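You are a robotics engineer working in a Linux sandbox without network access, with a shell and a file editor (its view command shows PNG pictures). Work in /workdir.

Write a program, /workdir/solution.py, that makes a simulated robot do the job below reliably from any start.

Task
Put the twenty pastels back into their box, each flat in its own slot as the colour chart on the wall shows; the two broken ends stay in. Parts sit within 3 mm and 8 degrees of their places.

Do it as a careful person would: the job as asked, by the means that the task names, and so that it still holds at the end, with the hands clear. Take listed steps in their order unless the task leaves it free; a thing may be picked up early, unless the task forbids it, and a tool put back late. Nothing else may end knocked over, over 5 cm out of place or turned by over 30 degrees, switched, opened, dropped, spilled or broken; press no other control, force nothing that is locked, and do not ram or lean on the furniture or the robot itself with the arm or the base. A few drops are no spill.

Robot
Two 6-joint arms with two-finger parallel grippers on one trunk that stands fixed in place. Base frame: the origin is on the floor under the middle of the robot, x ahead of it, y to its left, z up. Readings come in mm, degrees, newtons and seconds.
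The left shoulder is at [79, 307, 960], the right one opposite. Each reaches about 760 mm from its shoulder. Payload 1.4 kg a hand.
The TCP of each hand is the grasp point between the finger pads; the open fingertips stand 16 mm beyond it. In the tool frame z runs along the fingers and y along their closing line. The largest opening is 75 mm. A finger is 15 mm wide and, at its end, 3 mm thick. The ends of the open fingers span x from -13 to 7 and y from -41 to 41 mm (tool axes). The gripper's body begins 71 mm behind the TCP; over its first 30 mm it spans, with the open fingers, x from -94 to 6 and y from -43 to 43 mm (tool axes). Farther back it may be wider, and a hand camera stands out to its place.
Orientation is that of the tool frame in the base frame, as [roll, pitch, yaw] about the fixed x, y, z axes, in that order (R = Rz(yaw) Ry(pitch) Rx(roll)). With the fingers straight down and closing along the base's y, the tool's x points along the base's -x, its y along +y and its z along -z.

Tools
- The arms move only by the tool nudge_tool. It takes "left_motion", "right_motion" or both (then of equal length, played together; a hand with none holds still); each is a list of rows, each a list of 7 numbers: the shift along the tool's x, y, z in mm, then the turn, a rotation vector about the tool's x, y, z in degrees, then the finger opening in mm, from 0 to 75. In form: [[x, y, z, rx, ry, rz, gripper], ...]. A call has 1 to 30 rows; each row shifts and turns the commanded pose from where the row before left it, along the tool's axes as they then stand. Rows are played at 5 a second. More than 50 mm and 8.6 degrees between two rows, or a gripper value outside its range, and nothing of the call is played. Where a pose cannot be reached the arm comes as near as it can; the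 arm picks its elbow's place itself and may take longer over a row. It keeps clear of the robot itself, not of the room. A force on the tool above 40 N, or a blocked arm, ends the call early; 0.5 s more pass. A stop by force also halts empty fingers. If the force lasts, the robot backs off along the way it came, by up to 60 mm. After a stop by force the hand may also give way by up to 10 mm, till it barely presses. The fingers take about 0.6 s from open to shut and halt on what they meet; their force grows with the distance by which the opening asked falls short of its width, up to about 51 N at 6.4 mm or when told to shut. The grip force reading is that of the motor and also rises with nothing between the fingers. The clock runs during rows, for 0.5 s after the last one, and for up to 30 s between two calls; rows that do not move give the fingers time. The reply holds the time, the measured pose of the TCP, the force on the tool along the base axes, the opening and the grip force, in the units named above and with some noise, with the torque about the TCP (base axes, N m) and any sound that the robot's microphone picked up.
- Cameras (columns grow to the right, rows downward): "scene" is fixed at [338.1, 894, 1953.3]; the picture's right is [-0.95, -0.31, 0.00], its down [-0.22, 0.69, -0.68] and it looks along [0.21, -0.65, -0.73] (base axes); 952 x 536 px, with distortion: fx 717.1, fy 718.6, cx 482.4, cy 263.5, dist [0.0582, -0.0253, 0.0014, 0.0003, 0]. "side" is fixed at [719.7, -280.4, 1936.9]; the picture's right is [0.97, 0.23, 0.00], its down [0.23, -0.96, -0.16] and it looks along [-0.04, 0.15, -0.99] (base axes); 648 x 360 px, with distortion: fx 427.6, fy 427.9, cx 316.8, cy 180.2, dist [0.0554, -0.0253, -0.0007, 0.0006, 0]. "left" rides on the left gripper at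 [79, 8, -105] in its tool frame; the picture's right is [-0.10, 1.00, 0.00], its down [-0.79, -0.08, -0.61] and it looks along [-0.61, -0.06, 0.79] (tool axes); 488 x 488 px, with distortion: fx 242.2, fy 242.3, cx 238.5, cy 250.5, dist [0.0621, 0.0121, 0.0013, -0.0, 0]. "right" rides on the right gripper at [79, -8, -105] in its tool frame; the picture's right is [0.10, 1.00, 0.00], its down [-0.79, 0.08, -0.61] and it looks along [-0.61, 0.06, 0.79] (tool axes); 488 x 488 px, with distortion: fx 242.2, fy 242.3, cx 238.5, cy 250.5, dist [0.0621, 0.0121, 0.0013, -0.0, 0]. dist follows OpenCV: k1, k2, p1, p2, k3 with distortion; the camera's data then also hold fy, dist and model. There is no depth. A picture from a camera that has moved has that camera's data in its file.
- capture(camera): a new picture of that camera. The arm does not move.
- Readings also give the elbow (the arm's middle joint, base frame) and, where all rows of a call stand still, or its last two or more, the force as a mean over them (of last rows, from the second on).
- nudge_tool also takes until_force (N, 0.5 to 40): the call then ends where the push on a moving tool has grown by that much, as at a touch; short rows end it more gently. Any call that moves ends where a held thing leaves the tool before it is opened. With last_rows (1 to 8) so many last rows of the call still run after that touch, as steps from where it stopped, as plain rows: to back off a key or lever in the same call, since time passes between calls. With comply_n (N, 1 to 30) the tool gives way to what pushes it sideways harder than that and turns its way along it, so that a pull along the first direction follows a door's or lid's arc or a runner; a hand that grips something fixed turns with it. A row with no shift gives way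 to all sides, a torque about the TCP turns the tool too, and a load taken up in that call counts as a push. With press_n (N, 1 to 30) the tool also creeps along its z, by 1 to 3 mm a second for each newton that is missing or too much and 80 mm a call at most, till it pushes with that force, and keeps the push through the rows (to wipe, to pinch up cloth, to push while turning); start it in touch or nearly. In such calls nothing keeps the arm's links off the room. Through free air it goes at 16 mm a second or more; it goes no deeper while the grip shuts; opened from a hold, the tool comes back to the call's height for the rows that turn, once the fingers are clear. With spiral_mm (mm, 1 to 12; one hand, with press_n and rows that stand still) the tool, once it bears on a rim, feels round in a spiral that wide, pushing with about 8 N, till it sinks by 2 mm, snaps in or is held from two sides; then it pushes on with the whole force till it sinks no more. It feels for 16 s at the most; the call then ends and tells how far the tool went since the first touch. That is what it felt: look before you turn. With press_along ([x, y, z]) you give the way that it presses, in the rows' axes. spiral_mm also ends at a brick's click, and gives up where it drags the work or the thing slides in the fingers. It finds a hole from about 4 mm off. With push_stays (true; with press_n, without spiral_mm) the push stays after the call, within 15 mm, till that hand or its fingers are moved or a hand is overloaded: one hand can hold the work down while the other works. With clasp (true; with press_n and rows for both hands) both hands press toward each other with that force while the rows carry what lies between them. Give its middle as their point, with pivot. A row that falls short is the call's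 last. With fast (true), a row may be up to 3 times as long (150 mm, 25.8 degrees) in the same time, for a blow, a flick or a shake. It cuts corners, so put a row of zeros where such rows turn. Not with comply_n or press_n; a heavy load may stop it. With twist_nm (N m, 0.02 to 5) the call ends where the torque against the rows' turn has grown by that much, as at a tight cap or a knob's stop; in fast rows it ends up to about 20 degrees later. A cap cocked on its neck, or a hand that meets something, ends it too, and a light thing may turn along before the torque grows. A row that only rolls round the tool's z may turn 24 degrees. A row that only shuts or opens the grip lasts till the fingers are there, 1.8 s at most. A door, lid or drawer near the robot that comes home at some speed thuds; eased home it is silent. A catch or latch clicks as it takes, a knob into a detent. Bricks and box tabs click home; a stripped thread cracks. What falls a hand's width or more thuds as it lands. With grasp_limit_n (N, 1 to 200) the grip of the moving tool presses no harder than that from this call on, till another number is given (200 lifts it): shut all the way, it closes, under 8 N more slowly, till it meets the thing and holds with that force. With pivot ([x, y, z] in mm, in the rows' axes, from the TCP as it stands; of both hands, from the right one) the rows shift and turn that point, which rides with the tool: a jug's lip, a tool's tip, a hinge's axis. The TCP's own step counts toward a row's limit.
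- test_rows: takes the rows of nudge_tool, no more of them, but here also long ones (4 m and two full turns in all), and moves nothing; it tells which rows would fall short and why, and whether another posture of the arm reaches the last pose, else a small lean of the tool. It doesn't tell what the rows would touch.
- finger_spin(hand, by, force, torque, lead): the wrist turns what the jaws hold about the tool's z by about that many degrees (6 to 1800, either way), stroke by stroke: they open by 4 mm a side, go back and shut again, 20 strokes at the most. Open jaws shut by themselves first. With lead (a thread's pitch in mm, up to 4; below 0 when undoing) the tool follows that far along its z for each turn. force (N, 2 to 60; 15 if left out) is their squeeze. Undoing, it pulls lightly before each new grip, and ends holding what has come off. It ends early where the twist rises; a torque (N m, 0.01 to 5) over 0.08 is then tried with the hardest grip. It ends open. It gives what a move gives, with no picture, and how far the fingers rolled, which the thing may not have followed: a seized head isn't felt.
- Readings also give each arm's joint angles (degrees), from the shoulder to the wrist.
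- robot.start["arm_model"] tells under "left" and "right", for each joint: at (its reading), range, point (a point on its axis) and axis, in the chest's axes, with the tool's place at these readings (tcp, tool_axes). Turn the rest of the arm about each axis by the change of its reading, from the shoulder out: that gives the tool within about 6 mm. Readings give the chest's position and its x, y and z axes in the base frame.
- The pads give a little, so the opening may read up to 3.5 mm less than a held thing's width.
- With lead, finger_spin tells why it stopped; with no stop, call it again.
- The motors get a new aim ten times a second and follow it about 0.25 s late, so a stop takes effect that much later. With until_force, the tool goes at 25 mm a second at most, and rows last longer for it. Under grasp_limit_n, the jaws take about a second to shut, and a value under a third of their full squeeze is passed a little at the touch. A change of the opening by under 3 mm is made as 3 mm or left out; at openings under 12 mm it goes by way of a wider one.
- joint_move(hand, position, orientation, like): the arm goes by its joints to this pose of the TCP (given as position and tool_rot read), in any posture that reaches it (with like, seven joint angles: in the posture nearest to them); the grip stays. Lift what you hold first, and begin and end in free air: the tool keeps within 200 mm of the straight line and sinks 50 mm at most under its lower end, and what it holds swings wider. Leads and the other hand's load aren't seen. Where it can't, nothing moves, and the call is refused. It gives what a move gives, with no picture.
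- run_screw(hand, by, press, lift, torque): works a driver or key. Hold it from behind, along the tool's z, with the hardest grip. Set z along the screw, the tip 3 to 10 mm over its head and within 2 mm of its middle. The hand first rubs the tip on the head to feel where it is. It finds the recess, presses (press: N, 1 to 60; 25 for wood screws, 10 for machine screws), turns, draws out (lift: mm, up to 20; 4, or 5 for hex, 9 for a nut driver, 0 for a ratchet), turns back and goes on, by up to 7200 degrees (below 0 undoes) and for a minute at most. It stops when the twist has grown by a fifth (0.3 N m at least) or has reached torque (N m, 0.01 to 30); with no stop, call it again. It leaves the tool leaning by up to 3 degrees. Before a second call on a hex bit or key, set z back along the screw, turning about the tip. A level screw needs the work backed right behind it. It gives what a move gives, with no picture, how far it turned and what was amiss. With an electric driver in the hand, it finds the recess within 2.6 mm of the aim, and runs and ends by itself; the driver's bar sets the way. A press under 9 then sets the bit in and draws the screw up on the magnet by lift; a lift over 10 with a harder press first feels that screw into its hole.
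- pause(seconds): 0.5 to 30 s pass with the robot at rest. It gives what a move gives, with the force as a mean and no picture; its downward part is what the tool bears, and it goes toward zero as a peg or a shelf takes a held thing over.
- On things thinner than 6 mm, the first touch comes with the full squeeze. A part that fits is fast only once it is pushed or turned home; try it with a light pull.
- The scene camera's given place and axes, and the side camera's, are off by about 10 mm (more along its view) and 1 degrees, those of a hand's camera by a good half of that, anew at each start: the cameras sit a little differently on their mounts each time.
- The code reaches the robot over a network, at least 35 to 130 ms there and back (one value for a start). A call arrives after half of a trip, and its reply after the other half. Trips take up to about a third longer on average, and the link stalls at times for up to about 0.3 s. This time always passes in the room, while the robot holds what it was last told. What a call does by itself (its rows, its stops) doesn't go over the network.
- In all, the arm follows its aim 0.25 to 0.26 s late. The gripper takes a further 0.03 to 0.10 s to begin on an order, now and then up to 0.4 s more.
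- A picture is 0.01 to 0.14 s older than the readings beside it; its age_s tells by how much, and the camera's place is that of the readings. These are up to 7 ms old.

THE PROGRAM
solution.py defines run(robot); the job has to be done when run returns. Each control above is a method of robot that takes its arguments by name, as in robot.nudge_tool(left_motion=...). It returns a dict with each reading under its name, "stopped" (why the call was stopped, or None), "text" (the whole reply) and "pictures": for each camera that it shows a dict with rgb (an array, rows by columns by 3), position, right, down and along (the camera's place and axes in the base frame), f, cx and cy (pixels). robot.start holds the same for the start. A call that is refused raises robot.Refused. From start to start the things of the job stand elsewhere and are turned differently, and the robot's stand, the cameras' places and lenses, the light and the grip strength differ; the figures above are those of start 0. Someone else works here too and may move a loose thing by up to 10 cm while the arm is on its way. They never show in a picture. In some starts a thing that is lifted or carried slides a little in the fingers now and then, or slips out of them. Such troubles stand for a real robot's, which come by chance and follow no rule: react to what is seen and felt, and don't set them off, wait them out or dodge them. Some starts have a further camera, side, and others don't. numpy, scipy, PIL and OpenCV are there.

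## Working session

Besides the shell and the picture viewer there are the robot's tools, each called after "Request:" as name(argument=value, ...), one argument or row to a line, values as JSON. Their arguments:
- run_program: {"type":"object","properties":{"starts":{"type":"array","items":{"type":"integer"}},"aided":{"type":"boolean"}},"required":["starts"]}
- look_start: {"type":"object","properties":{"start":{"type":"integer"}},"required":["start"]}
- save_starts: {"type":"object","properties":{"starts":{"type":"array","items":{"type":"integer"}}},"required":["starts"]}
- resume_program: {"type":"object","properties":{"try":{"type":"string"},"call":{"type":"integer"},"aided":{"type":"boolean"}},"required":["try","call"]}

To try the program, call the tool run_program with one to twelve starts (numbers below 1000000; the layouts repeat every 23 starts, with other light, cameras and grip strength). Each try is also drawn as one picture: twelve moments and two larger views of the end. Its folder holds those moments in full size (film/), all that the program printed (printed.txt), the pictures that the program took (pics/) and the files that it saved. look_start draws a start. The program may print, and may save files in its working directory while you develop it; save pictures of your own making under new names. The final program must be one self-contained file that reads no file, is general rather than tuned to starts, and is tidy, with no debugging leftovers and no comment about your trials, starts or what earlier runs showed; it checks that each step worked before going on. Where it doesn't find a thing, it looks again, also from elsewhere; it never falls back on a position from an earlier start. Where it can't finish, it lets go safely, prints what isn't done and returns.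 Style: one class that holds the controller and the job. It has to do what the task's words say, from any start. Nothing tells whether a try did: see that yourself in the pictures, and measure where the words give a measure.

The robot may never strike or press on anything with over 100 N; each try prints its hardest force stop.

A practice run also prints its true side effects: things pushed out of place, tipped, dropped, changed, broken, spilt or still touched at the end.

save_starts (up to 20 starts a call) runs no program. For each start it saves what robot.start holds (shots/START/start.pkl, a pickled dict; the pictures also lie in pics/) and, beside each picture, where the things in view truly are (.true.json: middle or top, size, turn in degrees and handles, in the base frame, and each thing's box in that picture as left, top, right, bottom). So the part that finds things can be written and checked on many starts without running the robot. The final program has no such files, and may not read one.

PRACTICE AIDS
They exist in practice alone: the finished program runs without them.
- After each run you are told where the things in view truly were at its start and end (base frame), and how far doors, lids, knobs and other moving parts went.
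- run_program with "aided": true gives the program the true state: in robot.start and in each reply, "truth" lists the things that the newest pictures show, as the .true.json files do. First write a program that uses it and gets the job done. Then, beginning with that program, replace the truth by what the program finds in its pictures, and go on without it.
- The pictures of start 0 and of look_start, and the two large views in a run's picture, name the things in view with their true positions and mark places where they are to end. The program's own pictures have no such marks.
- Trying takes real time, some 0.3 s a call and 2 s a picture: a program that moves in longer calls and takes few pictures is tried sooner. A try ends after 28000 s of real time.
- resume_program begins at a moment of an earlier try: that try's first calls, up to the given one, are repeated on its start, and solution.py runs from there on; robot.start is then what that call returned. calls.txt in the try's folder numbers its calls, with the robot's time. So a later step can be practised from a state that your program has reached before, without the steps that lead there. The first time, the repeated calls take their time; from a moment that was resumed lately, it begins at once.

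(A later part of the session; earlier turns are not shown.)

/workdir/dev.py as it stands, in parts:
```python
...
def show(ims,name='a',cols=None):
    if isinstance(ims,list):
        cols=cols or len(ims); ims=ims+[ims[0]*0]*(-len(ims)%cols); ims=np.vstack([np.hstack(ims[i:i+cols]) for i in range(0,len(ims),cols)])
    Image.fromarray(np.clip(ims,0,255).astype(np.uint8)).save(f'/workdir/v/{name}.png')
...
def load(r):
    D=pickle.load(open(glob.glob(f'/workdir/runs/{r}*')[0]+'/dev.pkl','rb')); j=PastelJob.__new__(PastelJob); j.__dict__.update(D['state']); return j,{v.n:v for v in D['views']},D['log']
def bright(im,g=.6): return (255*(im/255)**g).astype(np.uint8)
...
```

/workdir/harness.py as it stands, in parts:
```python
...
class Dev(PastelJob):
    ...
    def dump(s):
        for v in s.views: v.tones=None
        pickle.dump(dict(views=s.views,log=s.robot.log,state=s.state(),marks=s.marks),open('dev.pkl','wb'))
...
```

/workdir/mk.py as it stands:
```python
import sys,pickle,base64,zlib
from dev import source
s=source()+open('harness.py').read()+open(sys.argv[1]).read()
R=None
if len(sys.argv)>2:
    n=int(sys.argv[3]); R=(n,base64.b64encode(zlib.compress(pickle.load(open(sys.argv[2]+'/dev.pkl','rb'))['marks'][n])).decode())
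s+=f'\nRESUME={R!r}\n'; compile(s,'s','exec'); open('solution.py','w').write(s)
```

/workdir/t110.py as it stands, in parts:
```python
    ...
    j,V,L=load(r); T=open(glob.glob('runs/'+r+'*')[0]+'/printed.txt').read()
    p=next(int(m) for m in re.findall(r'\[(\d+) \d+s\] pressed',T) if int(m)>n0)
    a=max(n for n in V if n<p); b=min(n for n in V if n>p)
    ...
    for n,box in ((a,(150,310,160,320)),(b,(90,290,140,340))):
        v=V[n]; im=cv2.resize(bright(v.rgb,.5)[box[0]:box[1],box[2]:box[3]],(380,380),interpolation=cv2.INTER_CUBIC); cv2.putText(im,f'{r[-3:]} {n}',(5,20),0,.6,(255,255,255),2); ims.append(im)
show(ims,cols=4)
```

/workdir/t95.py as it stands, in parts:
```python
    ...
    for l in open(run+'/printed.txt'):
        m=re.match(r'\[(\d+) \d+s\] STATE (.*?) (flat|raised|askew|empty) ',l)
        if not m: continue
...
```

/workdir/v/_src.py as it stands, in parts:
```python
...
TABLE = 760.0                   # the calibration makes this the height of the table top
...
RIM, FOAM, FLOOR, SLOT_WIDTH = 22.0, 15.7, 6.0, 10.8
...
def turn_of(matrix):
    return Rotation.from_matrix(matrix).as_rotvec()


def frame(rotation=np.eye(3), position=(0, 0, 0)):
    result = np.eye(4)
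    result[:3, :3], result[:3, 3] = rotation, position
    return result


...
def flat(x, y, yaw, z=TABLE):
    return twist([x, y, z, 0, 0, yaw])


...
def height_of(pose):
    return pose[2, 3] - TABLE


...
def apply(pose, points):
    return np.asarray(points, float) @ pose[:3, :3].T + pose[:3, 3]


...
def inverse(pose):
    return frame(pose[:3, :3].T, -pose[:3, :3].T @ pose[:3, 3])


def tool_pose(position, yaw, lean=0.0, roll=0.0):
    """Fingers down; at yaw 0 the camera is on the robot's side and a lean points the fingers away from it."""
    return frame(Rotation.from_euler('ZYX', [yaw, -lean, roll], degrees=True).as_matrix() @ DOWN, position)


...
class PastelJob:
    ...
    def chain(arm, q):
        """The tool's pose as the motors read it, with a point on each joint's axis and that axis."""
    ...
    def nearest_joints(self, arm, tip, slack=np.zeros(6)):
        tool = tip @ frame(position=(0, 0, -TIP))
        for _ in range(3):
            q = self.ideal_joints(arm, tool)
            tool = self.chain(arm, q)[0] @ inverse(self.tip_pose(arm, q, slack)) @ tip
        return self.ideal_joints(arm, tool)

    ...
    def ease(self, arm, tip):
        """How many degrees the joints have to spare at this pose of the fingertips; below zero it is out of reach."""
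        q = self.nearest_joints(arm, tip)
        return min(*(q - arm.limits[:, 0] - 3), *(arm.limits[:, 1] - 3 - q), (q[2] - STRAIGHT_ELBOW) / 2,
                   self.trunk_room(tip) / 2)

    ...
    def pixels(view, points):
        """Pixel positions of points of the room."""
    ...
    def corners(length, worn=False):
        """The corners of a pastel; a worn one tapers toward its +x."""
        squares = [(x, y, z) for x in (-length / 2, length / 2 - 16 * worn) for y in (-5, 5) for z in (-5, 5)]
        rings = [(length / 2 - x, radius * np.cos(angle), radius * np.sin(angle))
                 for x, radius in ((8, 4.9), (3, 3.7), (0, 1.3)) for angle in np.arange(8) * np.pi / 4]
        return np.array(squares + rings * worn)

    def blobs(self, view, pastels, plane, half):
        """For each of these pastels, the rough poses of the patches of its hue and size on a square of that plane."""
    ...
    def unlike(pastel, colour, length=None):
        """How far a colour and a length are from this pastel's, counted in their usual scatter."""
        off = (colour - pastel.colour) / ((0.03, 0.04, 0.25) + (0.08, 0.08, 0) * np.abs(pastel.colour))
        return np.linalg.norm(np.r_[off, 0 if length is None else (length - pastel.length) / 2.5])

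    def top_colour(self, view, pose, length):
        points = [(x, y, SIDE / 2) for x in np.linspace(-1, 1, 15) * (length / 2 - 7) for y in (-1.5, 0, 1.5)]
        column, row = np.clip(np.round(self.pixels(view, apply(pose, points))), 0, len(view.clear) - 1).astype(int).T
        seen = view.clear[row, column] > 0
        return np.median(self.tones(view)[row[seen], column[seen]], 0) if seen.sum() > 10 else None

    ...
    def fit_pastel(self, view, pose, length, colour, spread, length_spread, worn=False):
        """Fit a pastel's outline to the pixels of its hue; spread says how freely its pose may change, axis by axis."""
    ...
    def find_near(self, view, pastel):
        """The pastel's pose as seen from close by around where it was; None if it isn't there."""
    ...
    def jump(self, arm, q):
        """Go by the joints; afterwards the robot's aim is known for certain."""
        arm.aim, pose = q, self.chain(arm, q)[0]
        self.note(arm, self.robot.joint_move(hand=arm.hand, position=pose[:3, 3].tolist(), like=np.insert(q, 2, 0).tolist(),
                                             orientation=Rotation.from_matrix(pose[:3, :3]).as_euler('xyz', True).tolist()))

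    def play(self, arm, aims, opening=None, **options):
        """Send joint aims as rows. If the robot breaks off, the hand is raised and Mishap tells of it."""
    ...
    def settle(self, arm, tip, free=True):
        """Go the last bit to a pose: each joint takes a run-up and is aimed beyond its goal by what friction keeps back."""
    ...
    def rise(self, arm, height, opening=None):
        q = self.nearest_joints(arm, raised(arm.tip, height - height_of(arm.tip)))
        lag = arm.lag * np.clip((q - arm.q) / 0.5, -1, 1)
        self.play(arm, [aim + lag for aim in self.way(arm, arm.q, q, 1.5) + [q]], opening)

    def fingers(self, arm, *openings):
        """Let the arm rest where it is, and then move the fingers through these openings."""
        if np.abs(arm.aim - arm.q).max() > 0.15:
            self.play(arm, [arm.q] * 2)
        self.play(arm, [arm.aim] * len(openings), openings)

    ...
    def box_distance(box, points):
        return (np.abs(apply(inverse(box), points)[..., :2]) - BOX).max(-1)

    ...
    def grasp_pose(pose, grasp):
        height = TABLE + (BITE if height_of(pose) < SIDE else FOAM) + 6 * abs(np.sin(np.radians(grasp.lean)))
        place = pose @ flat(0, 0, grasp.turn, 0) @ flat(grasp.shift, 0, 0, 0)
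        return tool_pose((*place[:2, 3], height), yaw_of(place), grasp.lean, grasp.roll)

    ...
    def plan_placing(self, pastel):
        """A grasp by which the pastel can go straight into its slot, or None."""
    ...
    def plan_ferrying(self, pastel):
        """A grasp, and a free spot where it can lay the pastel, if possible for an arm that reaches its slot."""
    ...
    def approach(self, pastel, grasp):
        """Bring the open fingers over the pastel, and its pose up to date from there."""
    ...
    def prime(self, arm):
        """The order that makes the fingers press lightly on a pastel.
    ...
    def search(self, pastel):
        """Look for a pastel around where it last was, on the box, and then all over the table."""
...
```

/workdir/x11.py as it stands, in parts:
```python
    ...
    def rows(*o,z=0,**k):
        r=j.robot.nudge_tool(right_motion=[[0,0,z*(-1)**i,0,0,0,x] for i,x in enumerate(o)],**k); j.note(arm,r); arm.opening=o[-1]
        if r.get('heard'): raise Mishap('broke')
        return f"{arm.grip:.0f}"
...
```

```bash
cd /workdir; for s in 129 130 131 132 133; do echo == $s; python3 - <<E
import re
T=open('runs/037_start$s/printed.txt').read().split('\n'); w=None; out=[]; hand=''
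for l in T:
    m=re.search(r'primed (\d+) (\S+)',l)
    if m: w=float(m[2])
    m=re.search(r'\] grip (\S+) (\S+) (\S+)',l)
    if m and float(m[1])<9: out.append((round(w%1,1),float(m[1]),float(m[2]),round(float(m[3]))))
from collections import defaultdict
D=defaultdict(list)
for f,o,w,F in out: D[(f,o)].append(F)
print({k:v for k,v in sorted(D.items())})
E
done
```

```text
== 129
{(0.6, 7.95): [34, 16, 16], (0.7, 8.05): [16, 12, 15, 11, 12, 11, 33, 0, 16, 12, 33], (0.9, 8.25): [11, 10, 10, 33, 32, 33, 32, 32, 33, 33, 32, 31, 32, 33, 10, 29, 28, 10, 33, 32, 32, 32, 9, 31, 32, 9, 10, 10, 9, 32, 11, 9, 10, 32, 32, 10, 10, 11]}
== 130
{(0.7, 8.05): [11, 13, 11, 12, 11, 11, 10, 12, 11, 12, 12, 13, 10, 11, 11, 11, 10, 11, 12, 12, 12, 11, 12, 13, 13, 12, 12, 10, 12, 11, 13], (0.8, 8.15): [12]}
== 131
{(0.6, 7.95): [14, 34, 14, 15, 12, 15, 13], (0.7, 8.05): [14, 35], (0.8, 8.15): [10], (0.9, 8.25): [9, 11, 9, 9, 10, 10, 10, 8, 9, 9, 9, 9, 10, 8, 10, 10, 9, 9, 9, 10, 10]}
== 132
{(0.5, 7.9): [12, 13, 15, 15, 32, 32, 12, 15, 32, 11, 32], (0.7, 8.05): [12, 12], (0.8, 8.15): [10], (0.9, 8.25): [10, 11, 10, 10, 11, 9, 10, 9, 10, 10, 11, 10, 10, 10, 11, 11, 11]}
== 133
{(0.5, 7.9): [12, 12, 13, 12, 13, 11, 12, 0, 14, 12, 12, 12, 13, 13, 12, 12, 12, 12, 13], (0.7, 8.05): [11, 10, 10, 11, 9, 12, 11, 11, 10, 12, 12, 10, 10, 10, 11, 11, 12, 11, 11], (0.8, 8.15): [10, 10]}
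```

```bash
cd /workdir; cat > t111.py <<'E'
from dev import *
import re
for r in sys.argv[1:]:
    j,V,L=load(r); W={}; out={'left':[],'right':[]}; T={}
    for n,name,k,x in L:
        if name!='nudge_tool':
            if 'time_s' in x: t=x['time_s']
            continue
        h='left' if 'left_motion' in k else 'right'; rows=k[h+'_motion']
        if len(rows)==1 and 7<rows[0][6]<9: out[h].append(f"{W[h]:.1f}>{x[h+'_gripper_width']:.1f}/{x[h+'_gripper_force']:.0f}/{x['time_s']-t:.1f}")
        W[h]=x[h+'_gripper_width']; t=x['time_s']
    for h in out: print(r,h,' '.join(out[h]))
E
python3 t111.py 037_start129 037_start132 037_start131
```

```text
037_start129 left 29.9>9.4/10/1.0 29.9>9.0/32/1.0 29.9>9.2/33/1.0 29.9>9.7/10/1.0 29.7>9.2/12/1.0 12.0>9.0/29/1.3 29.9>9.2/28/0.9 30.6>9.2/34/1.0 29.9>9.2/33/1.0 9.2>9.2/33/0.8 29.9>9.0/32/1.0 29.9>9.2/32/1.0 29.9>9.0/32/1.0 29.9>9.4/9/0.9 29.9>9.2/31/1.0 29.9>9.4/9/0.9 29.9>9.4/10/0.9 29.7>9.2/11/1.0 29.9>9.2/32/1.0 29.9>9.4/9/1.0
037_start129 right 29.7>9.4/16/1.4 29.9>9.7/11/1.0 29.7>9.2/12/0.9 29.9>9.4/10/1.0 29.7>9.4/15/1.4 29.9>9.2/33/0.9 29.9>9.0/32/0.9 29.9>9.0/33/1.0 29.9>9.2/32/1.0 29.9>9.2/32/1.0 29.9>9.2/33/1.0 29.9>9.2/33/1.0 29.9>9.2/32/1.0 29.9>9.2/31/1.0 29.7>9.2/11/0.9 12.0>9.7/10/1.2 29.9>9.2/32/0.9 29.9>9.7/10/0.9 21.9>9.7/9/1.0 29.7>9.2/33/1.0 11.7>7.4/0/0.8 29.7>9.4/16/1.5 21.9>9.7/11/0.9 29.9>9.7/10/0.9 21.6>9.4/16/1.5 29.9>9.2/32/1.0 29.9>9.2/32/1.0 21.9>9.7/10/1.0 21.9>9.7/10/1.0 29.7>9.2/12/1.0 29.9>9.4/11/1.0 21.6>9.4/16/1.4 29.7>9.2/33/0.9
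037_start132 left 29.9>9.5/11/1.0 29.5>9.5/12/0.9 29.5>9.5/13/1.0 29.9>9.4/10/0.9 29.9>9.5/10/1.0 29.9>9.5/11/1.0 29.9>9.5/9/1.0 29.9>9.4/10/1.0 29.5>9.4/15/1.4 29.5>9.2/32/1.0 29.5>9.2/32/1.0 29.9>9.5/9/1.0 30.8>9.2/10/1.0 29.9>9.5/10/0.9 11.7>9.5/11/0.8 29.5>9.4/11/1.0 29.5>9.0/32/0.9 29.9>9.5/11/1.0
037_start132 right 29.9>9.5/10/1.1 29.5>9.4/15/1.5 11.7>9.4/10/1.4 29.7>9.5/12/1.0 29.5>9.4/12/1.0 29.5>9.4/15/1.5 29.5>9.2/32/1.0 29.9>9.4/10/1.0 29.9>9.5/11/1.0 29.9>9.5/10/1.0 29.7>9.5/12/0.9 9.5>9.5/12/0.7 29.9>9.4/10/1.0 29.9>9.5/11/1.0
037_start131 left 29.9>9.2/9/1.0 29.9>9.5/9/0.9 29.6>9.5/13/0.9 29.9>9.5/9/1.0
037_start131 right 29.6>9.5/14/1.0 30.6>8.8/34/1.2 29.9>9.5/9/0.9 29.6>9.5/14/1.0 30.6>9.5/15/0.9 29.6>9.5/12/1.0 29.9>9.5/11/1.0 29.9>9.5/9/1.0 29.9>9.5/9/1.0 29.9>9.5/10/0.9 29.9>9.5/10/0.9 29.9>9.5/10/1.0 29.9>9.5/8/1.0 29.9>9.5/9/1.2 11.6>9.5/14/0.8 30.6>9.5/15/1.0 25.8>9.5/10/0.9 29.9>9.5/9/1.0 29.9>9.5/9/1.0 29.9>9.5/10/1.0 29.9>9.5/8/1.0 29.9>9.5/10/1.0 29.9>9.5/10/1.0 29.9>9.5/9/1.0 29.9>9.5/10/1.1 11.6>9.2/35/1.3 29.9>9.5/10/1.0
```

```bash
cd /workdir; cat > x14.py <<'E'

def experiment(j):
    say=j.say; j.say=lambda *a:None
    for name in ('dark brown','sky blue'):
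        p=next(p for p in j.pastels if p.name==name); g=j.plan_placing(p) or j.plan_ferrying(p)[0]; arm=g.arm
        j.approach(p,g); goal=j.grasp_pose(p.pose,g)
        for k in range(56):
            opening=(16,19,22,25,28,30,33)[k%7]; extra=0.1*((k//7)%2)
            j.play(arm,[arm.aim]*3,[0,45,opening]); order=j.prime(arm)+extra
            j.settle(arm,goal); w=arm.width
            j.fingers(arm,order); print('G',arm.hand,opening,f'{w:.1f} {order:.2f} {arm.width:.1f} {arm.grip:.0f}')
            j.fingers(arm,30); j.rise(arm,height_of(goal)+24)
            if j.robot.__dict__.get('broke'): j.robot.broke=False; break
            if k%7==6: j.approach(p,g); goal=j.grasp_pose(p.pose,g)
        j.rise(arm,CARRY)
E
python3 - <<'E'
import pickle; print(sorted(pickle.load(open('/workdir/runs/037_start129/dev.pkl','rb'))['marks'])[:5])
E
python3 mk.py x14.py runs/037_start129 196
```

```text
[184, 196, 226, 256, 295]
```

Request:
resume_program(
  try="037_start129",
  call=196,
)

```text
start 129: the program crashed; ended at 1538 s after 821 calls; force stops 1, the hardest at 40 N; side effects: pastel box was pushed out of place; pastel sky blue is still touched; picture: runs/040_start129/film.png
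truly, at the start (base frame, mm): black pastel middle [525.0, 138.0, 765.0], turned 50.0 degrees; dark grey pastel middle [550.0, 24.0, 765.0], turned 25.0 degrees; umber pastel middle [464.0, -145.0, 765.0], turned -102.0 degrees; navy blue pastel middle [600.0, 114.0, 765.0], turned 80.0 degrees; royal blue pastel middle [416.0, 87.0, 765.0], turned 56.0 degrees; sky blue pastel middle [602.0, 210.0, 765.0], turned -91.0 degrees; dark green pastel middle [447.0, -14.0, 765.0], turned -48.0 degrees; teal pastel middle [530.0, -135.0, 765.0], turned -84.0 degrees; light green pastel middle [550.0, -209.0, 765.0], turned -87.0 degrees; yellow pastel middle [430.0, 282.0, 765.0], turned 51.0 degrees; dark brown pastel middle [505.0, -63.0, 765.0], turned -128.0 degrees; sienna pastel middle [579.0, -335.0, 765.0], turned -155.0 degrees; violet pastel middle [391.0, -241.0, 765.0], turned -71.0 degrees; magenta pastel middle [407.0, -109.0, 765.0], turned -11.0 degrees; red pastel middle [489.0, -316.0, 765.0], turned 163.0 degrees; dark orange pastel middle [405.0, 187.0, 765.0], turned -157.0 degrees
truly, at the end (base frame, mm): black pastel middle [525.0, 138.0, 765.0], turned 50.0 degrees; dark grey pastel middle [432.0, 157.0, 765.0], turned 29.0 degrees; umber pastel middle [464.0, -145.0, 765.0], turned -102.0 degrees; navy blue pastel middle [600.0, 114.0, 765.0], turned 80.0 degrees; royal blue pastel middle [416.0, 87.0, 765.0], turned 56.0 degrees; sky blue pastel middle [607.0, 205.0, 799.0], turned -97.0 degrees; dark green pastel middle [497.0, -212.0, 765.0], turned -90.0 degrees; teal pastel middle [416.0, -183.0, 765.0], turned -90.0 degrees; light green pastel middle [550.0, -209.0, 765.0], turned -87.0 degrees; yellow pastel middle [430.0, 282.0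, 765.0], turned 51.0 degrees; dark brown pastel middle [450.0, -415.0, 765.0], turned 176.0 degrees; sienna pastel middle [579.0, -335.0, 765.0], turned -155.0 degrees; violet pastel middle [391.0, -241.0, 765.0], turned -71.0 degrees; magenta pastel middle [465.0, -356.0, 765.0], turned 0.0 degrees; red pastel middle [489.0, -316.0, 765.0], turned 163.0 degrees; dark orange pastel middle [405.0, 187.0, 765.0], turned -157.0 degrees
25 9.7 10
G left 22 21.9 8.25 9.7 10
G left 25 24.6 7.95 9.2 32
G left 28 27.6 7.95 9.2 33
G left 30 29.9 8.25 9.0 30
G left 33 32.7 8.05 9.0 31
G left 16 15.6 8.05 9.2 34
G left 19 19.6 8.05 9.4 13
G left 22 21.9 8.35 9.4 10
G left 25 24.8 8.25 9.7 11
G left 28 27.6 8.05 9.2 31
G left 30 29.9 8.35 9.4 9
G left 33 32.9 8.35 9.7 10
G left 16 15.9 8.25 9.7 11
G left 19 18.9 8.25 9.7 11
G left 22 21.6 7.95 9.2 33
G left 25 24.8 8.15 9.2 30
G left 28 27.6 7.95 9.2 34
G left 30 29.9 8.25 9.4 9
G left 33 32.9 8.25 9.2 25
G left 16 15.9 8.35 9.7 10
G left 19 19.6 8.05 9.2 34
G left 22 21.6 8.05 9.4 13
G left 25 24.8 8.25 9.4 11
G left 28 27.6 8.05 9.2 33
G left 30 29.9 8.35 9.7 10
G left 33 32.7 8.15 9.4 12
G left 16 15.9 8.25 9.7 9
G left 19 18.9 8.25 9.2 25
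G left 22 21.6 7.95 9.4 16
G left 25 24.6 7.95 9.0 33
G left 28 27.6 7.95 9.2 33
G left 30 29.9 8.25 9.2 26
G left 33 32.9 8.25 9.2 26
G left 16 15.6 8.05 9.2 33
G left 19 18.9 8.35 9.4 9
G left 22 21.9 8.35 9.4 11
G left 25 24.8 8.25 9.7 12
G left 28 27.6 8.05 9.4 14
G left 30 29.7 8.15 9.4 11
Traceback (most recent call last):
  File "solution.py", line 1577, in run
    experiment(j)
    ~~~~~~~~~~^^^
  File "solution.py", line 1591, in experiment
    j.fingers(arm,order); print('G',arm.hand,opening,f'{w:.1f} {order:.2f} {arm.width:.1f} {arm.grip:.0f}')
    ~~~~~~~~~^^^^^^^^^^^
  File "solution.py", line 846, in fingers
    self.play(arm, [arm.aim] * len(openings), openings)
    ~~~~~~~~~^^^^^^^^^^^^^^^^^^^^^^^^^^^^^^^^^^^^^^^^^^
  File "solution.py", line 785, in play
    raise Mishap(f'the {arm.hand} arm was stopped: {trouble}')
<run_path>.Mishap: the left arm was stopped: stopped in row 1 (left hand): the force on the tool passed its limit at 40 N (the readings are from after the stop); the commanded pose is now the measured one
Traceback (most recent call last):
  File "solution.py", line 1580, in run
    finally: j.dump(); print('\n'.join(['.'*150]*14))
             ~~~~~~^^
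  File "solution.py", line 1570, in dump
    pickle.dump(dict(views=s.views,log=s.robot.log,state=s.state(),marks=s.marks),open('dev.pkl','wb'))
    ~~~~~~~~~~~^^^^^^^^^^^^^^^^^^^^^^^^^^^^^^^^^^^^^^^^^^^^^^^^^^^^^^^^^^^^^^^^^^^^^^^^^^^^^^^^^^^^^^^^
AttributeError: Can't get local object 'experiment.<locals>.<lambda>'
```

```bash
cd /workdir; python3 - <<'E'
from collections import defaultdict
R=[l.split() for l in open('runs/040_start129/printed.txt') if l.startswith('G ')]
for h in ('right','left'):
    D=defaultdict(list)
    for a in R:
        if a[1]==h: D[(round(float(a[3])%1,1),float(a[4]))].append(f'{a[2]}:{a[6]}')
    for k in sorted(D): print(h,k,' '.join(D[k]))
E
grep -c HEARD runs/040_start129/printed.txt
```

```text
right (0.6, 7.95) 22:33 25:17 33:13 16:33 28:34 30:11 19:32 28:15 22:16 25:33
right (0.6, 8.05) 19:34 25:30 28:13 22:11 16:15 25:13 19:16 22:16 25:14
right (0.7, 8.05) 33:16
right (0.7, 8.15) 30:12 30:11
right (0.8, 8.15) 28:33 25:33 25:12 28:10
right (0.8, 8.25) 25:9 28:10 28:11 28:9
right (0.9, 8.25) 16:10 19:10 30:31 19:11 22:10 33:15 16:10 22:11 30:32 16:11 19:9 30:11 33:10
right (0.9, 8.35) 16:10 22:10 30:9 33:10 16:10 19:10 33:10 19:9 22:10 30:11 33:9 16:9 33:9
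left (0.6, 7.95) 16:34 25:32 28:33 22:33 28:34 22:16 25:33 28:33
left (0.6, 8.05) 16:34 19:13 28:31 19:34 22:13 28:33 16:33 28:14
left (0.7, 8.05) 33:31
left (0.7, 8.15) 33:12 30:11
left (0.8, 8.15) 25:30
left (0.8, 8.25) 25:11 25:11 25:12
left (0.9, 8.25) 19:10 22:10 30:30 16:11 19:11 30:9 33:25 16:9 19:25 30:26 33:26
left (0.9, 8.35) 22:10 30:9 33:10 16:10 30:10 19:9 22:11
0
```

```bash
cd /workdir
cat > x15.py <<'E'

def experiment(j):
    import re
    arm=j.arms[1]; out=[]; first=True
    for lean,yaw in ((30,0),(15,0),(0,0),(0,45),(0,-45),(0,90),(0,-90),(20,90),(20,-90)):
        j.jump(arm,j.nearest_joints(arm,tool_pose((430,-150,TABLE+150),yaw,lean)))
        cur=j.chain(arm,arm.aim)[0]
        for y in range(-280,121,40):
            rows=[]; last=cur
            xs=list(range(440,190,-10))
            for x in xs:
                p=tool_pose((x,y,TABLE+15),yaw,lean)@frame(position=(0,0,-TIP)); s=inverse(last)@p; last=p
                rows.append([*s[:3,3],*np.degrees(turn_of(s[:3,:3])),75])
            r=j.robot.r.test_rows(right_motion=[[float(v) for v in row] for row in rows])
            if first: print(r['text'][:900]); first=False
            out.append((lean,yaw,y,xs,r['text']))
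    pickle.dump(out,open('probe.pkl','wb'))
E
python3 mk.py x15.py
```

```text
(no output)
```

Request:
resume_program(
  try="037_start131",
  call=1,
)

```text
start 131: the program crashed; ended at 2 s after 0 calls; force stops 0; side effects: none; picture: runs/041_start131/film.png
truly, at the start (base frame, mm): black pastel middle [409.0, 223.0, 765.0], turned -68.0 degrees; dark grey pastel middle [303.0, -434.0, 765.0], turned 46.0 degrees; umber pastel middle [434.0, -112.0, 765.0], turned -120.0 degrees; navy blue pastel middle [337.0, 209.0, 765.0], turned 16.0 degrees; royal blue pastel middle [392.0, -254.0, 765.0], turned -164.0 degrees; sky blue pastel middle [334.0, -174.0, 765.0], turned -9.0 degrees; dark green pastel middle [440.0, -51.0, 765.0], turned -10.0 degrees; teal pastel middle [315.0, -271.0, 765.0], turned -46.0 degrees; light green pastel middle [326.0, -356.0, 765.0], turned -71.0 degrees; yellow pastel middle [493.0, 45.0, 765.0], turned 94.0 degrees; dark brown pastel middle [474.0, -397.0, 765.0], turned -131.0 degrees; sienna pastel middle [394.0, -432.0, 765.0], turned 22.0 degrees; violet pastel middle [336.0, -127.0, 765.0], turned 149.0 degrees; magenta pastel middle [503.0, 188.0, 765.0], turned 50.0 degrees; red pastel middle [470.0, -263.0, 765.0], turned 70.0 degrees; dark orange pastel middle [342.0, 6.0, 765.0], turned 56.0 degrees
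truly, at the end (base frame, mm): black pastel middle [409.0, 223.0, 765.0], turned -68.0 degrees; dark grey pastel middle [303.0, -434.0, 765.0], turned 46.0 degrees; umber pastel middle [434.0, -112.0, 765.0], turned -120.0 degrees; navy blue pastel middle [337.0, 209.0, 765.0], turned 16.0 degrees; royal blue pastel middle [392.0, -254.0, 765.0], turned -164.0 degrees; sky blue pastel middle [334.0, -174.0, 765.0], turned -9.0 degrees; dark green pastel middle [440.0, -51.0, 765.0], turned -10.0 degrees; teal pastel middle [315.0, -271.0, 765.0], turned -46.0 degrees; light green pastel middle [326.0, -356.0, 765.0], turned -71.0 degrees; yellow pastel middle [493.0, 45.0, 765.0], turned 94.0 degrees; dark brown pastel middle [474.0, -397.0, 765.0], turned -131.0 degrees; sienna pastel middle [394.0, -432.0, 765.0], turned 22.0 degrees; violet pastel middle [336.0, -127.0, 765.0], turned 149.0 degrees; magenta pastel middle [503.0, 188.0, 765.0], turned 50.0 degrees; red pastel middle [470.0, -263.0, 765.0], turned 70.0 degrees; dark orange pastel middle [342.0, 6.0, 765.0], turned 56.0 degrees
Traceback (most recent call last):
  File "solution.py", line 1573, in run
    else: j=Dev(Spy(robot))
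            ~~~^^^^^^^^^^^^
  File "solution.py", line 167, in __init__
    self.arms = [self.make_arm(hand) for hand in HANDS]
                 ~~~~~~~~~~~~~^^^^^^
  File "solution.py", line 189, in make_arm
    picture = start['pictures'][hand]
              ~~~~~~~~~~~~~~~~~^^^^^^
KeyError: 'left'
```

```bash
cd /workdir; python3 - <<'E'
import pickle; print(sorted(pickle.load(open('/workdir/runs/037_start131/dev.pkl','rb'))['marks'])[:3])
E
python3 mk.py x15.py runs/037_start129 196
```

```text
[167, 181, 192]
```

Request:
resume_program(
  try="037_start129",
  call=196,
)

```text
start 129: the program ran to its end; ended at 358 s after 108 calls; force stops 0; side effects: pastel box was pushed out of place; picture: runs/042_start129/film.png
truly, at the start (base frame, mm): black pastel middle [525.0, 138.0, 765.0], turned 50.0 degrees; dark grey pastel middle [550.0, 24.0, 765.0], turned 25.0 degrees; umber pastel middle [464.0, -145.0, 765.0], turned -102.0 degrees; navy blue pastel middle [600.0, 114.0, 765.0], turned 80.0 degrees; royal blue pastel middle [416.0, 87.0, 765.0], turned 56.0 degrees; sky blue pastel middle [602.0, 210.0, 765.0], turned -91.0 degrees; dark green pastel middle [447.0, -14.0, 765.0], turned -48.0 degrees; teal pastel middle [530.0, -135.0, 765.0], turned -84.0 degrees; light green pastel middle [550.0, -209.0, 765.0], turned -87.0 degrees; yellow pastel middle [430.0, 282.0, 765.0], turned 51.0 degrees; dark brown pastel middle [505.0, -63.0, 765.0], turned -128.0 degrees; sienna pastel middle [579.0, -335.0, 765.0], turned -155.0 degrees; violet pastel middle [391.0, -241.0, 765.0], turned -71.0 degrees; magenta pastel middle [407.0, -109.0, 765.0], turned -11.0 degrees; red pastel middle [489.0, -316.0, 765.0], turned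 163.0 degrees; dark orange pastel middle [405.0, 187.0, 765.0], turned -157.0 degrees
truly, at the end (base frame, mm): black pastel middle [525.0, 138.0, 765.0], turned 50.0 degrees; dark grey pastel middle [432.0, 157.0, 765.0], turned 29.0 degrees; umber pastel middle [464.0, -145.0, 765.0], turned -102.0 degrees; navy blue pastel middle [600.0, 114.0, 765.0], turned 80.0 degrees; royal blue pastel middle [416.0, 87.0, 765.0], turned 56.0 degrees; sky blue pastel middle [602.0, 210.0, 765.0], turned -91.0 degrees; dark green pastel middle [497.0, -212.0, 765.0], turned -90.0 degrees; teal pastel middle [416.0, -183.0, 765.0], turned -90.0 degrees; light green pastel middle [550.0, -209.0, 765.0], turned -87.0 degrees; yellow pastel middle [430.0, 282.0, 765.0], turned 51.0 degrees; dark brown pastel middle [447.0, -405.0, 765.0], turned 180.0 degrees; sienna pastel middle [579.0, -335.0, 765.0], turned -155.0 degrees; violet pastel middle [391.0, -241.0, 765.0], turned -71.0 degrees; magenta pastel middle [465.0, -356.0, 765.0], turned 0.0 degrees; red pastel middle [489.0, -316.0, 765.0], turned 163.0 degrees; dark orange pastel middle [405.0, 187.0, 765.0], turned -157.0 degrees
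right hand would fall short: row 14, 15, 16, 17, 18, 19, 20, 21, 22, 23, 24, 25 (row 14: the arm would meet the robot's body; short by 12.0 mm and 0.0 degrees; no clear posture reaches the last pose from here)
......................................................................................................................................................
......................................................................................................................................................
......................................................................................................................................................
......................................................................................................................................................
......................................................................................................................................................
......................................................................................................................................................
......................................................................................................................................................
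......................................................................................................................................................
......................................................................................................................................................
......................................................................................................................................................
......................................................................................................................................................
......................................................................................................................................................
......................................................................................................................................................
......................................................................................................................................................
```

```bash
cd /workdir; cat > t112.py <<'E'
from dev import *
import re
j,V,L=load('042'); arm=j.arms[1]; arm.errors=np.zeros(26)
P=pickle.load(open('runs/042_start129/probe.pkl','rb')); from collections import defaultdict
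D=defaultdict(list)
for lean,yaw,y,xs,t in P:
    m=re.search(r'\(row (\d+): ([^;]*)',t)
    E=[j.ease(arm,tool_pose((x,y,TABLE+15),yaw,lean)) for x in xs]; mine=next((x for x,e in zip(xs,E) if e<0),0)
    D[(lean,yaw)].append(f"{xs[int(m[1])-1] if m else 0:3}{'B' if m and 'body' in m[2] else 'j' if m else ' '}/{mine:3}")
print('        y',*[f'{y:8}' for y in range(-280,121,40)])
for k in D: print(f'{k[0]:3} {k[1]:4} ',*D[k])
print({re.search(r'\(row (\d+): ([^;]*)',t)[2] for *_,t in P if '(row' in t})
E
python3 t112.py
```

```text
        y     -280     -240     -200     -160     -120      -80      -40        0       40       80      120
 30    0  310B/240 310B/220 310B/  0 310B/  0 310B/  0 310B/330 310B/330 310B/330 310B/330 310B/330 310B/  0
 15    0  230B/  0 230B/  0 220B/  0   0 /  0   0 /  0   0 /310   0 /310   0 /310   0 /310   0 /310 440j/440
  0    0  200B/  0   0 /  0   0 /  0   0 /  0   0 /  0   0 /280   0 /280   0 /280 440j/440 440j/440 440j/440
  0   45  210B/  0 210B/  0 210B/  0 210B/  0 210B/  0 210B/  0 210B/  0 210B/440 440j/440 440j/440 440j/440
  0  -45  200B/  0 200B/  0 200B/  0 200B/250 200B/250 200B/250 200B/250 200B/250 200B/  0 440j/440 440j/440
  0   90  220B/  0 220B/  0 220B/  0 220B/220 220B/220 220B/220 220B/220 220B/  0 440j/440 440j/440 440j/440
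  0  -90  220B/  0 220B/  0 220B/  0 230j/260 300j/350 370j/430 440j/440 440j/440 440j/440 440j/440 440j/440
 20   90  220B/  0 220B/  0 220B/  0 220B/  0 220B/220 220B/220 220B/220 220B/220 220B/  0 220B/  0 220B/440
 20  -90  220B/  0 220B/240 290j/330 370j/420 440j/440 440j/440 440j/440 440j/440 440j/440 440j/440 440j/440
{'joint 4, 6 at its end (1 is at the shoulder)', 'joint 4 at its end (1 is at the shoulder)', "the arm would meet the robot's body", "the arm can't take that pose from this posture", 'joint 6 at its end (1 is at the shoulder)'}
```

```bash
cd /workdir; cat > t113.py <<'E'
from dev import *
import re
ims=[]
for r,n0 in [(a.split(':')[0],int(a.split(':')[1])) for a in sys.argv[1:]]:
    j,V,L=load(r); T=open(glob.glob('runs/'+r+'*')[0]+'/printed.txt').read()
    p=next(int(m) for m in re.findall(r'\[(\d+) \d+s\] pressed',T) if int(m)>n0)
    print([l[:110] for l in T.split('\n') if l.startswith(f'[{p} ')])
    a=max(n for n in V if n<p); b=[int(m) for m in re.findall(r'\[(\d+) \d+s\] STATE',T) if int(m)>p][:3]
    name=[m[1] for m in re.findall(r'\[(\d+) \d+s\] INSERT (.*?) (?:left|right)',T) if int(m[0])<p][-1]; P=next(q for q in j.pastels if q.name==name)
    for n in [a]+(b+b+b)[:3]:
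        v=V[n]; c=j.pixels(v,apply(v.box,(*P.slot,FOAM))).astype(int); h=70 if n==a else 45
        im=cv2.resize(bright(v.rgb,.7)[c[1]-h:c[1]+h,c[0]-h:c[0]+h],(300,300),interpolation=cv2.INTER_CUBIC); cv2.putText(im,f'{r[-3:]} {n}',(5,20),0,.6,(255,0,0),2); ims.append(im)
show(ims,cols=4)
E
python3 t113.py 037_start131:468 037_start131:1081 037_start132:524 037_start130:1343
```

```text
['[490 776s]    press off [0.78 0.10 -5.05] mid 18.62 rot [0.36 -0.39 0.63] w 9.50 9.50 b 0.10 ', '[490 776s] pressed 2.20']
['[1103 1749s]    press off [-0.30 -1.12 -5.59] mid 18.15 rot [0.62 -0.42 0.62] w 9.50 9.30 b 0.05 ', '[1103 1749s] pressed 1.72']
['[534 842s]    press off [-1.58 -4.22 -8.05] mid 15.65 rot [0.47 -0.21 0.35] w 9.20 9.80 b -0.00 ', '[534 842s] pressed -0.77']
['[1362 2212s]    press off [-1.04 -0.61 -4.93] mid 19.27 rot [2.27 -0.46 0.60] w 9.40 12.70 b 0.51 ', '[1362 2212s] pressed 2.72']
```

View /workdir/v/a.png

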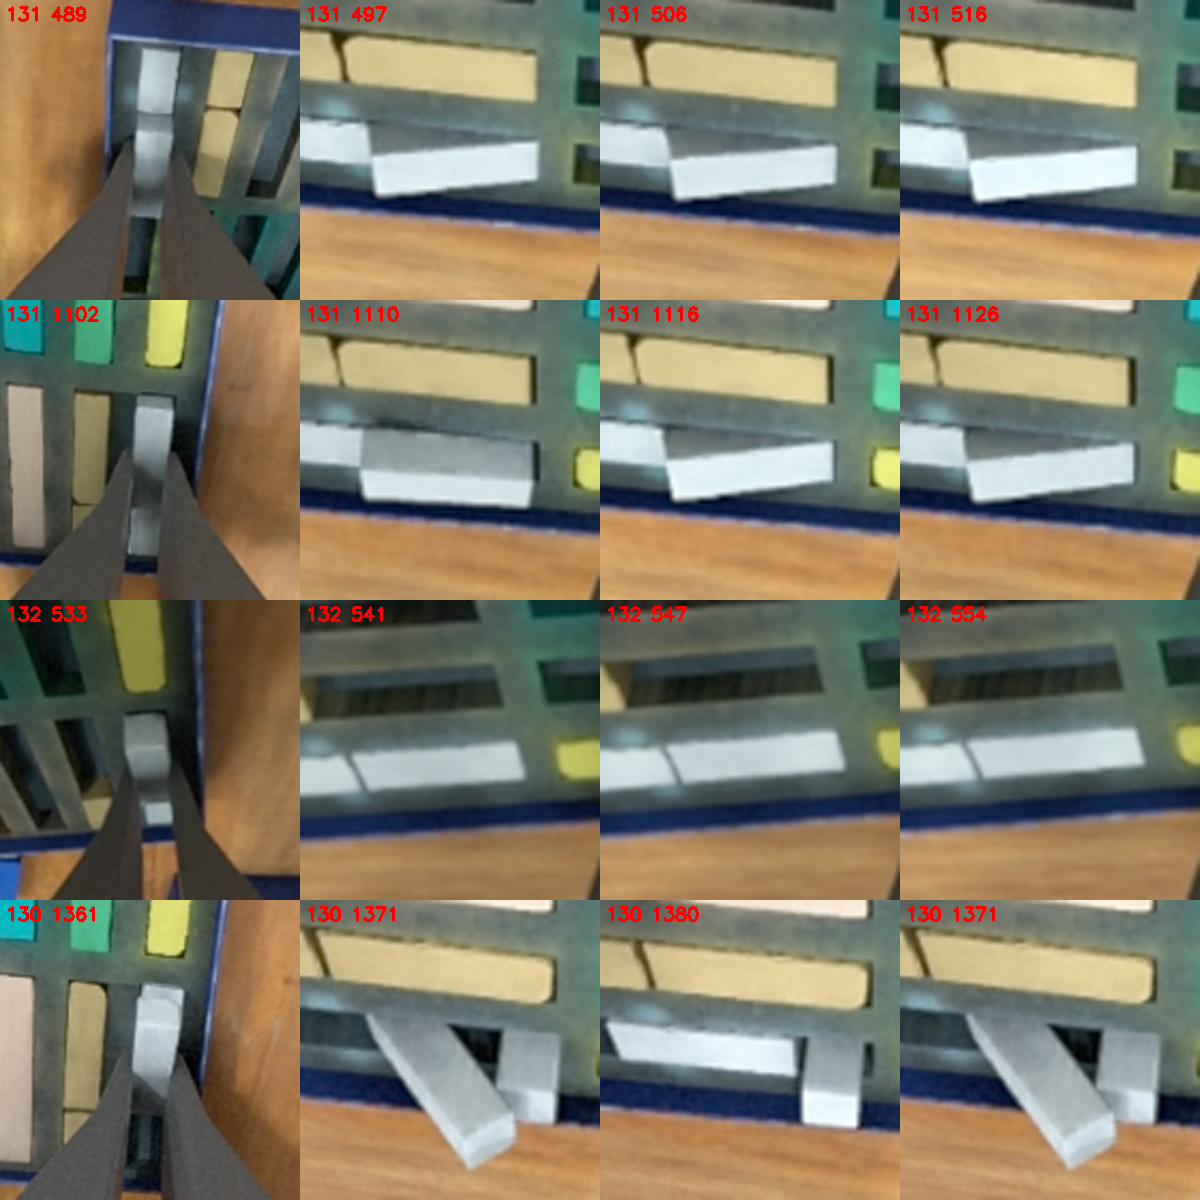

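```bash
cd /workdir; cat > t114.py <<'E'
import re,glob,numpy as np
from collections import defaultdict
D=defaultdict(list)
for f in glob.glob('runs/03[4-7]*/printed.txt'):
    for m in re.finditer(r'STATE (.*?) (flat|raised|empty|hidden) \[(.*?)\] ?(?:T z=(\d+))?',open(f).read()):
        e=np.array(m[3].split(),float); D[(m[2],m[4])].append((np.abs(e-5.2).max(),m[1],e))
for k in sorted(D,key=str):
    w=np.array([a[0] for a in D[k]]); print(k,len(w),'<0.8',(w<.8).sum(),'<1.2',(w<1.2).sum(),[(a[1],list(map(float,a[2]))) for a in D[k] if a[0]>1.2][:8] if k[0]=='flat' else '')
E
python3 t114.py; cat > t115.py <<'E'
from dev import *
j,V,L=load('037_start129'); p=j.pastels[7]
for q in j.pastels: q.home=False; q.pose=None
for n in (724,742,1046,1265):
    v=V[n]; j.box=v.box; p.pose=flat(463,-144,-102,765); p.fumbles=0
    poses=[pose for _,pose in j.blobs(v,[p],flat(*p.pose[:2,3],0,765),70)]
    for pose in poses+[p.pose]:
        c=j.top_colour(v,pose,p.length); s=j.fit_pastel(v,pose,p.length,c,(5,5,0,0,0,8),3)
        print(n,len(poses),c,s and (s.misfit,s.length,s.pose[:2,3],j.unlike(p,c,s.length)),j.box_distance(j.box,apply(pose,j.corners(p.size))).min())
    print(j.find_near(v,p))
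E
python3 t115.py
```

```text
('empty', '780') 4 <0.8 0 <1.2 2 
('empty', None) 1 <0.8 1 <1.2 1 
('flat', '771') 91 <0.8 80 <1.2 82 [('black', [3.7, 4.7, 4.3]), ('black', [3.7, 4.9, 4.5]), ('black', [3.7, 3.6, 5.0]), ('black', [3.8, 5.0, 5.2]), ('black', [4.4, 5.2, 3.4]), ('black', [7.6, 5.0, 4.4]), ('black', [4.7, 4.8, 3.9]), ('black', [3.7, 2.9, 5.0])]
('flat', None) 33 <0.8 28 <1.2 32 [('white', [6.2, 6.1, 10.9])]
('raised', '776') 73 <0.8 0 <1.2 0 
('raised', '777') 13 <0.8 0 <1.2 0 
('raised', '780') 8 <0.8 0 <1.2 0 
('raised', None) 21 <0.8 0 <1.2 0 
724 1 [ -0.37  -0.54  -0.57] (np.float64(0.19678632689651818), np.float64(63.79636576296686), array([464.23, -135.13]), np.float64(5.15765754321102)) -2.6933267651467787
724 1 [ -0.37  -0.54  -0.57] (np.float64(0.17680852454200804), np.float64(62.32227118681098), array([464.00, -135.96]), np.float64(4.5717519332453955)) 1.6814241105400498
None
742 1 [ -0.37  -0.54  -0.67] (np.float64(0.1863630896958145), np.float64(64.00638808183112), array([464.49, -136.19]), np.float64(5.302158213459821)) -2.0656232437197986
742 1 [ -0.37  -0.54  -0.64] (np.float64(0.1675695697486582), np.float64(62.99347225324884), array([464.35, -136.71]), np.float64(4.885024792854086)) 1.6814241105400498
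None
1046 2 [ -0.40  -0.54  -0.71] (np.float64(0.250969594995255), np.float64(60.97632928233487), array([405.12, -81.76]), np.float64(4.195607863140971)) -28.84044795439641
1046 2 [ -0.37  -0.54  -0.60] (np.float64(0.12120136445177976), np.float64(64.85745078644342), array([464.05, -135.82]), np.float64(5.595262938646981)) -0.46231204742149146
1046 2 [ -0.37  -0.54  -0.58] (np.float64(0.09978081400421286), np.float64(62.56842591889755), array([463.79, -137.08]), np.float64(4.675362316624961)) 3.1795818680571557
None
1265 1 [ -0.37  -0.54  -0.43] (np.float64(0.14373630645599073), np.float64(67.30572877320398), array([464.06, -133.87]), np.float64(6.5230011850833955)) -0.36984245381994185
1265 1 [ -0.37  -0.54  -0.40] (np.float64(0.12004967745323875), np.float64(62.93272921320374), array([463.60, -136.22]), np.float64(4.7734989382251625)) 4.216813698589718
None
```

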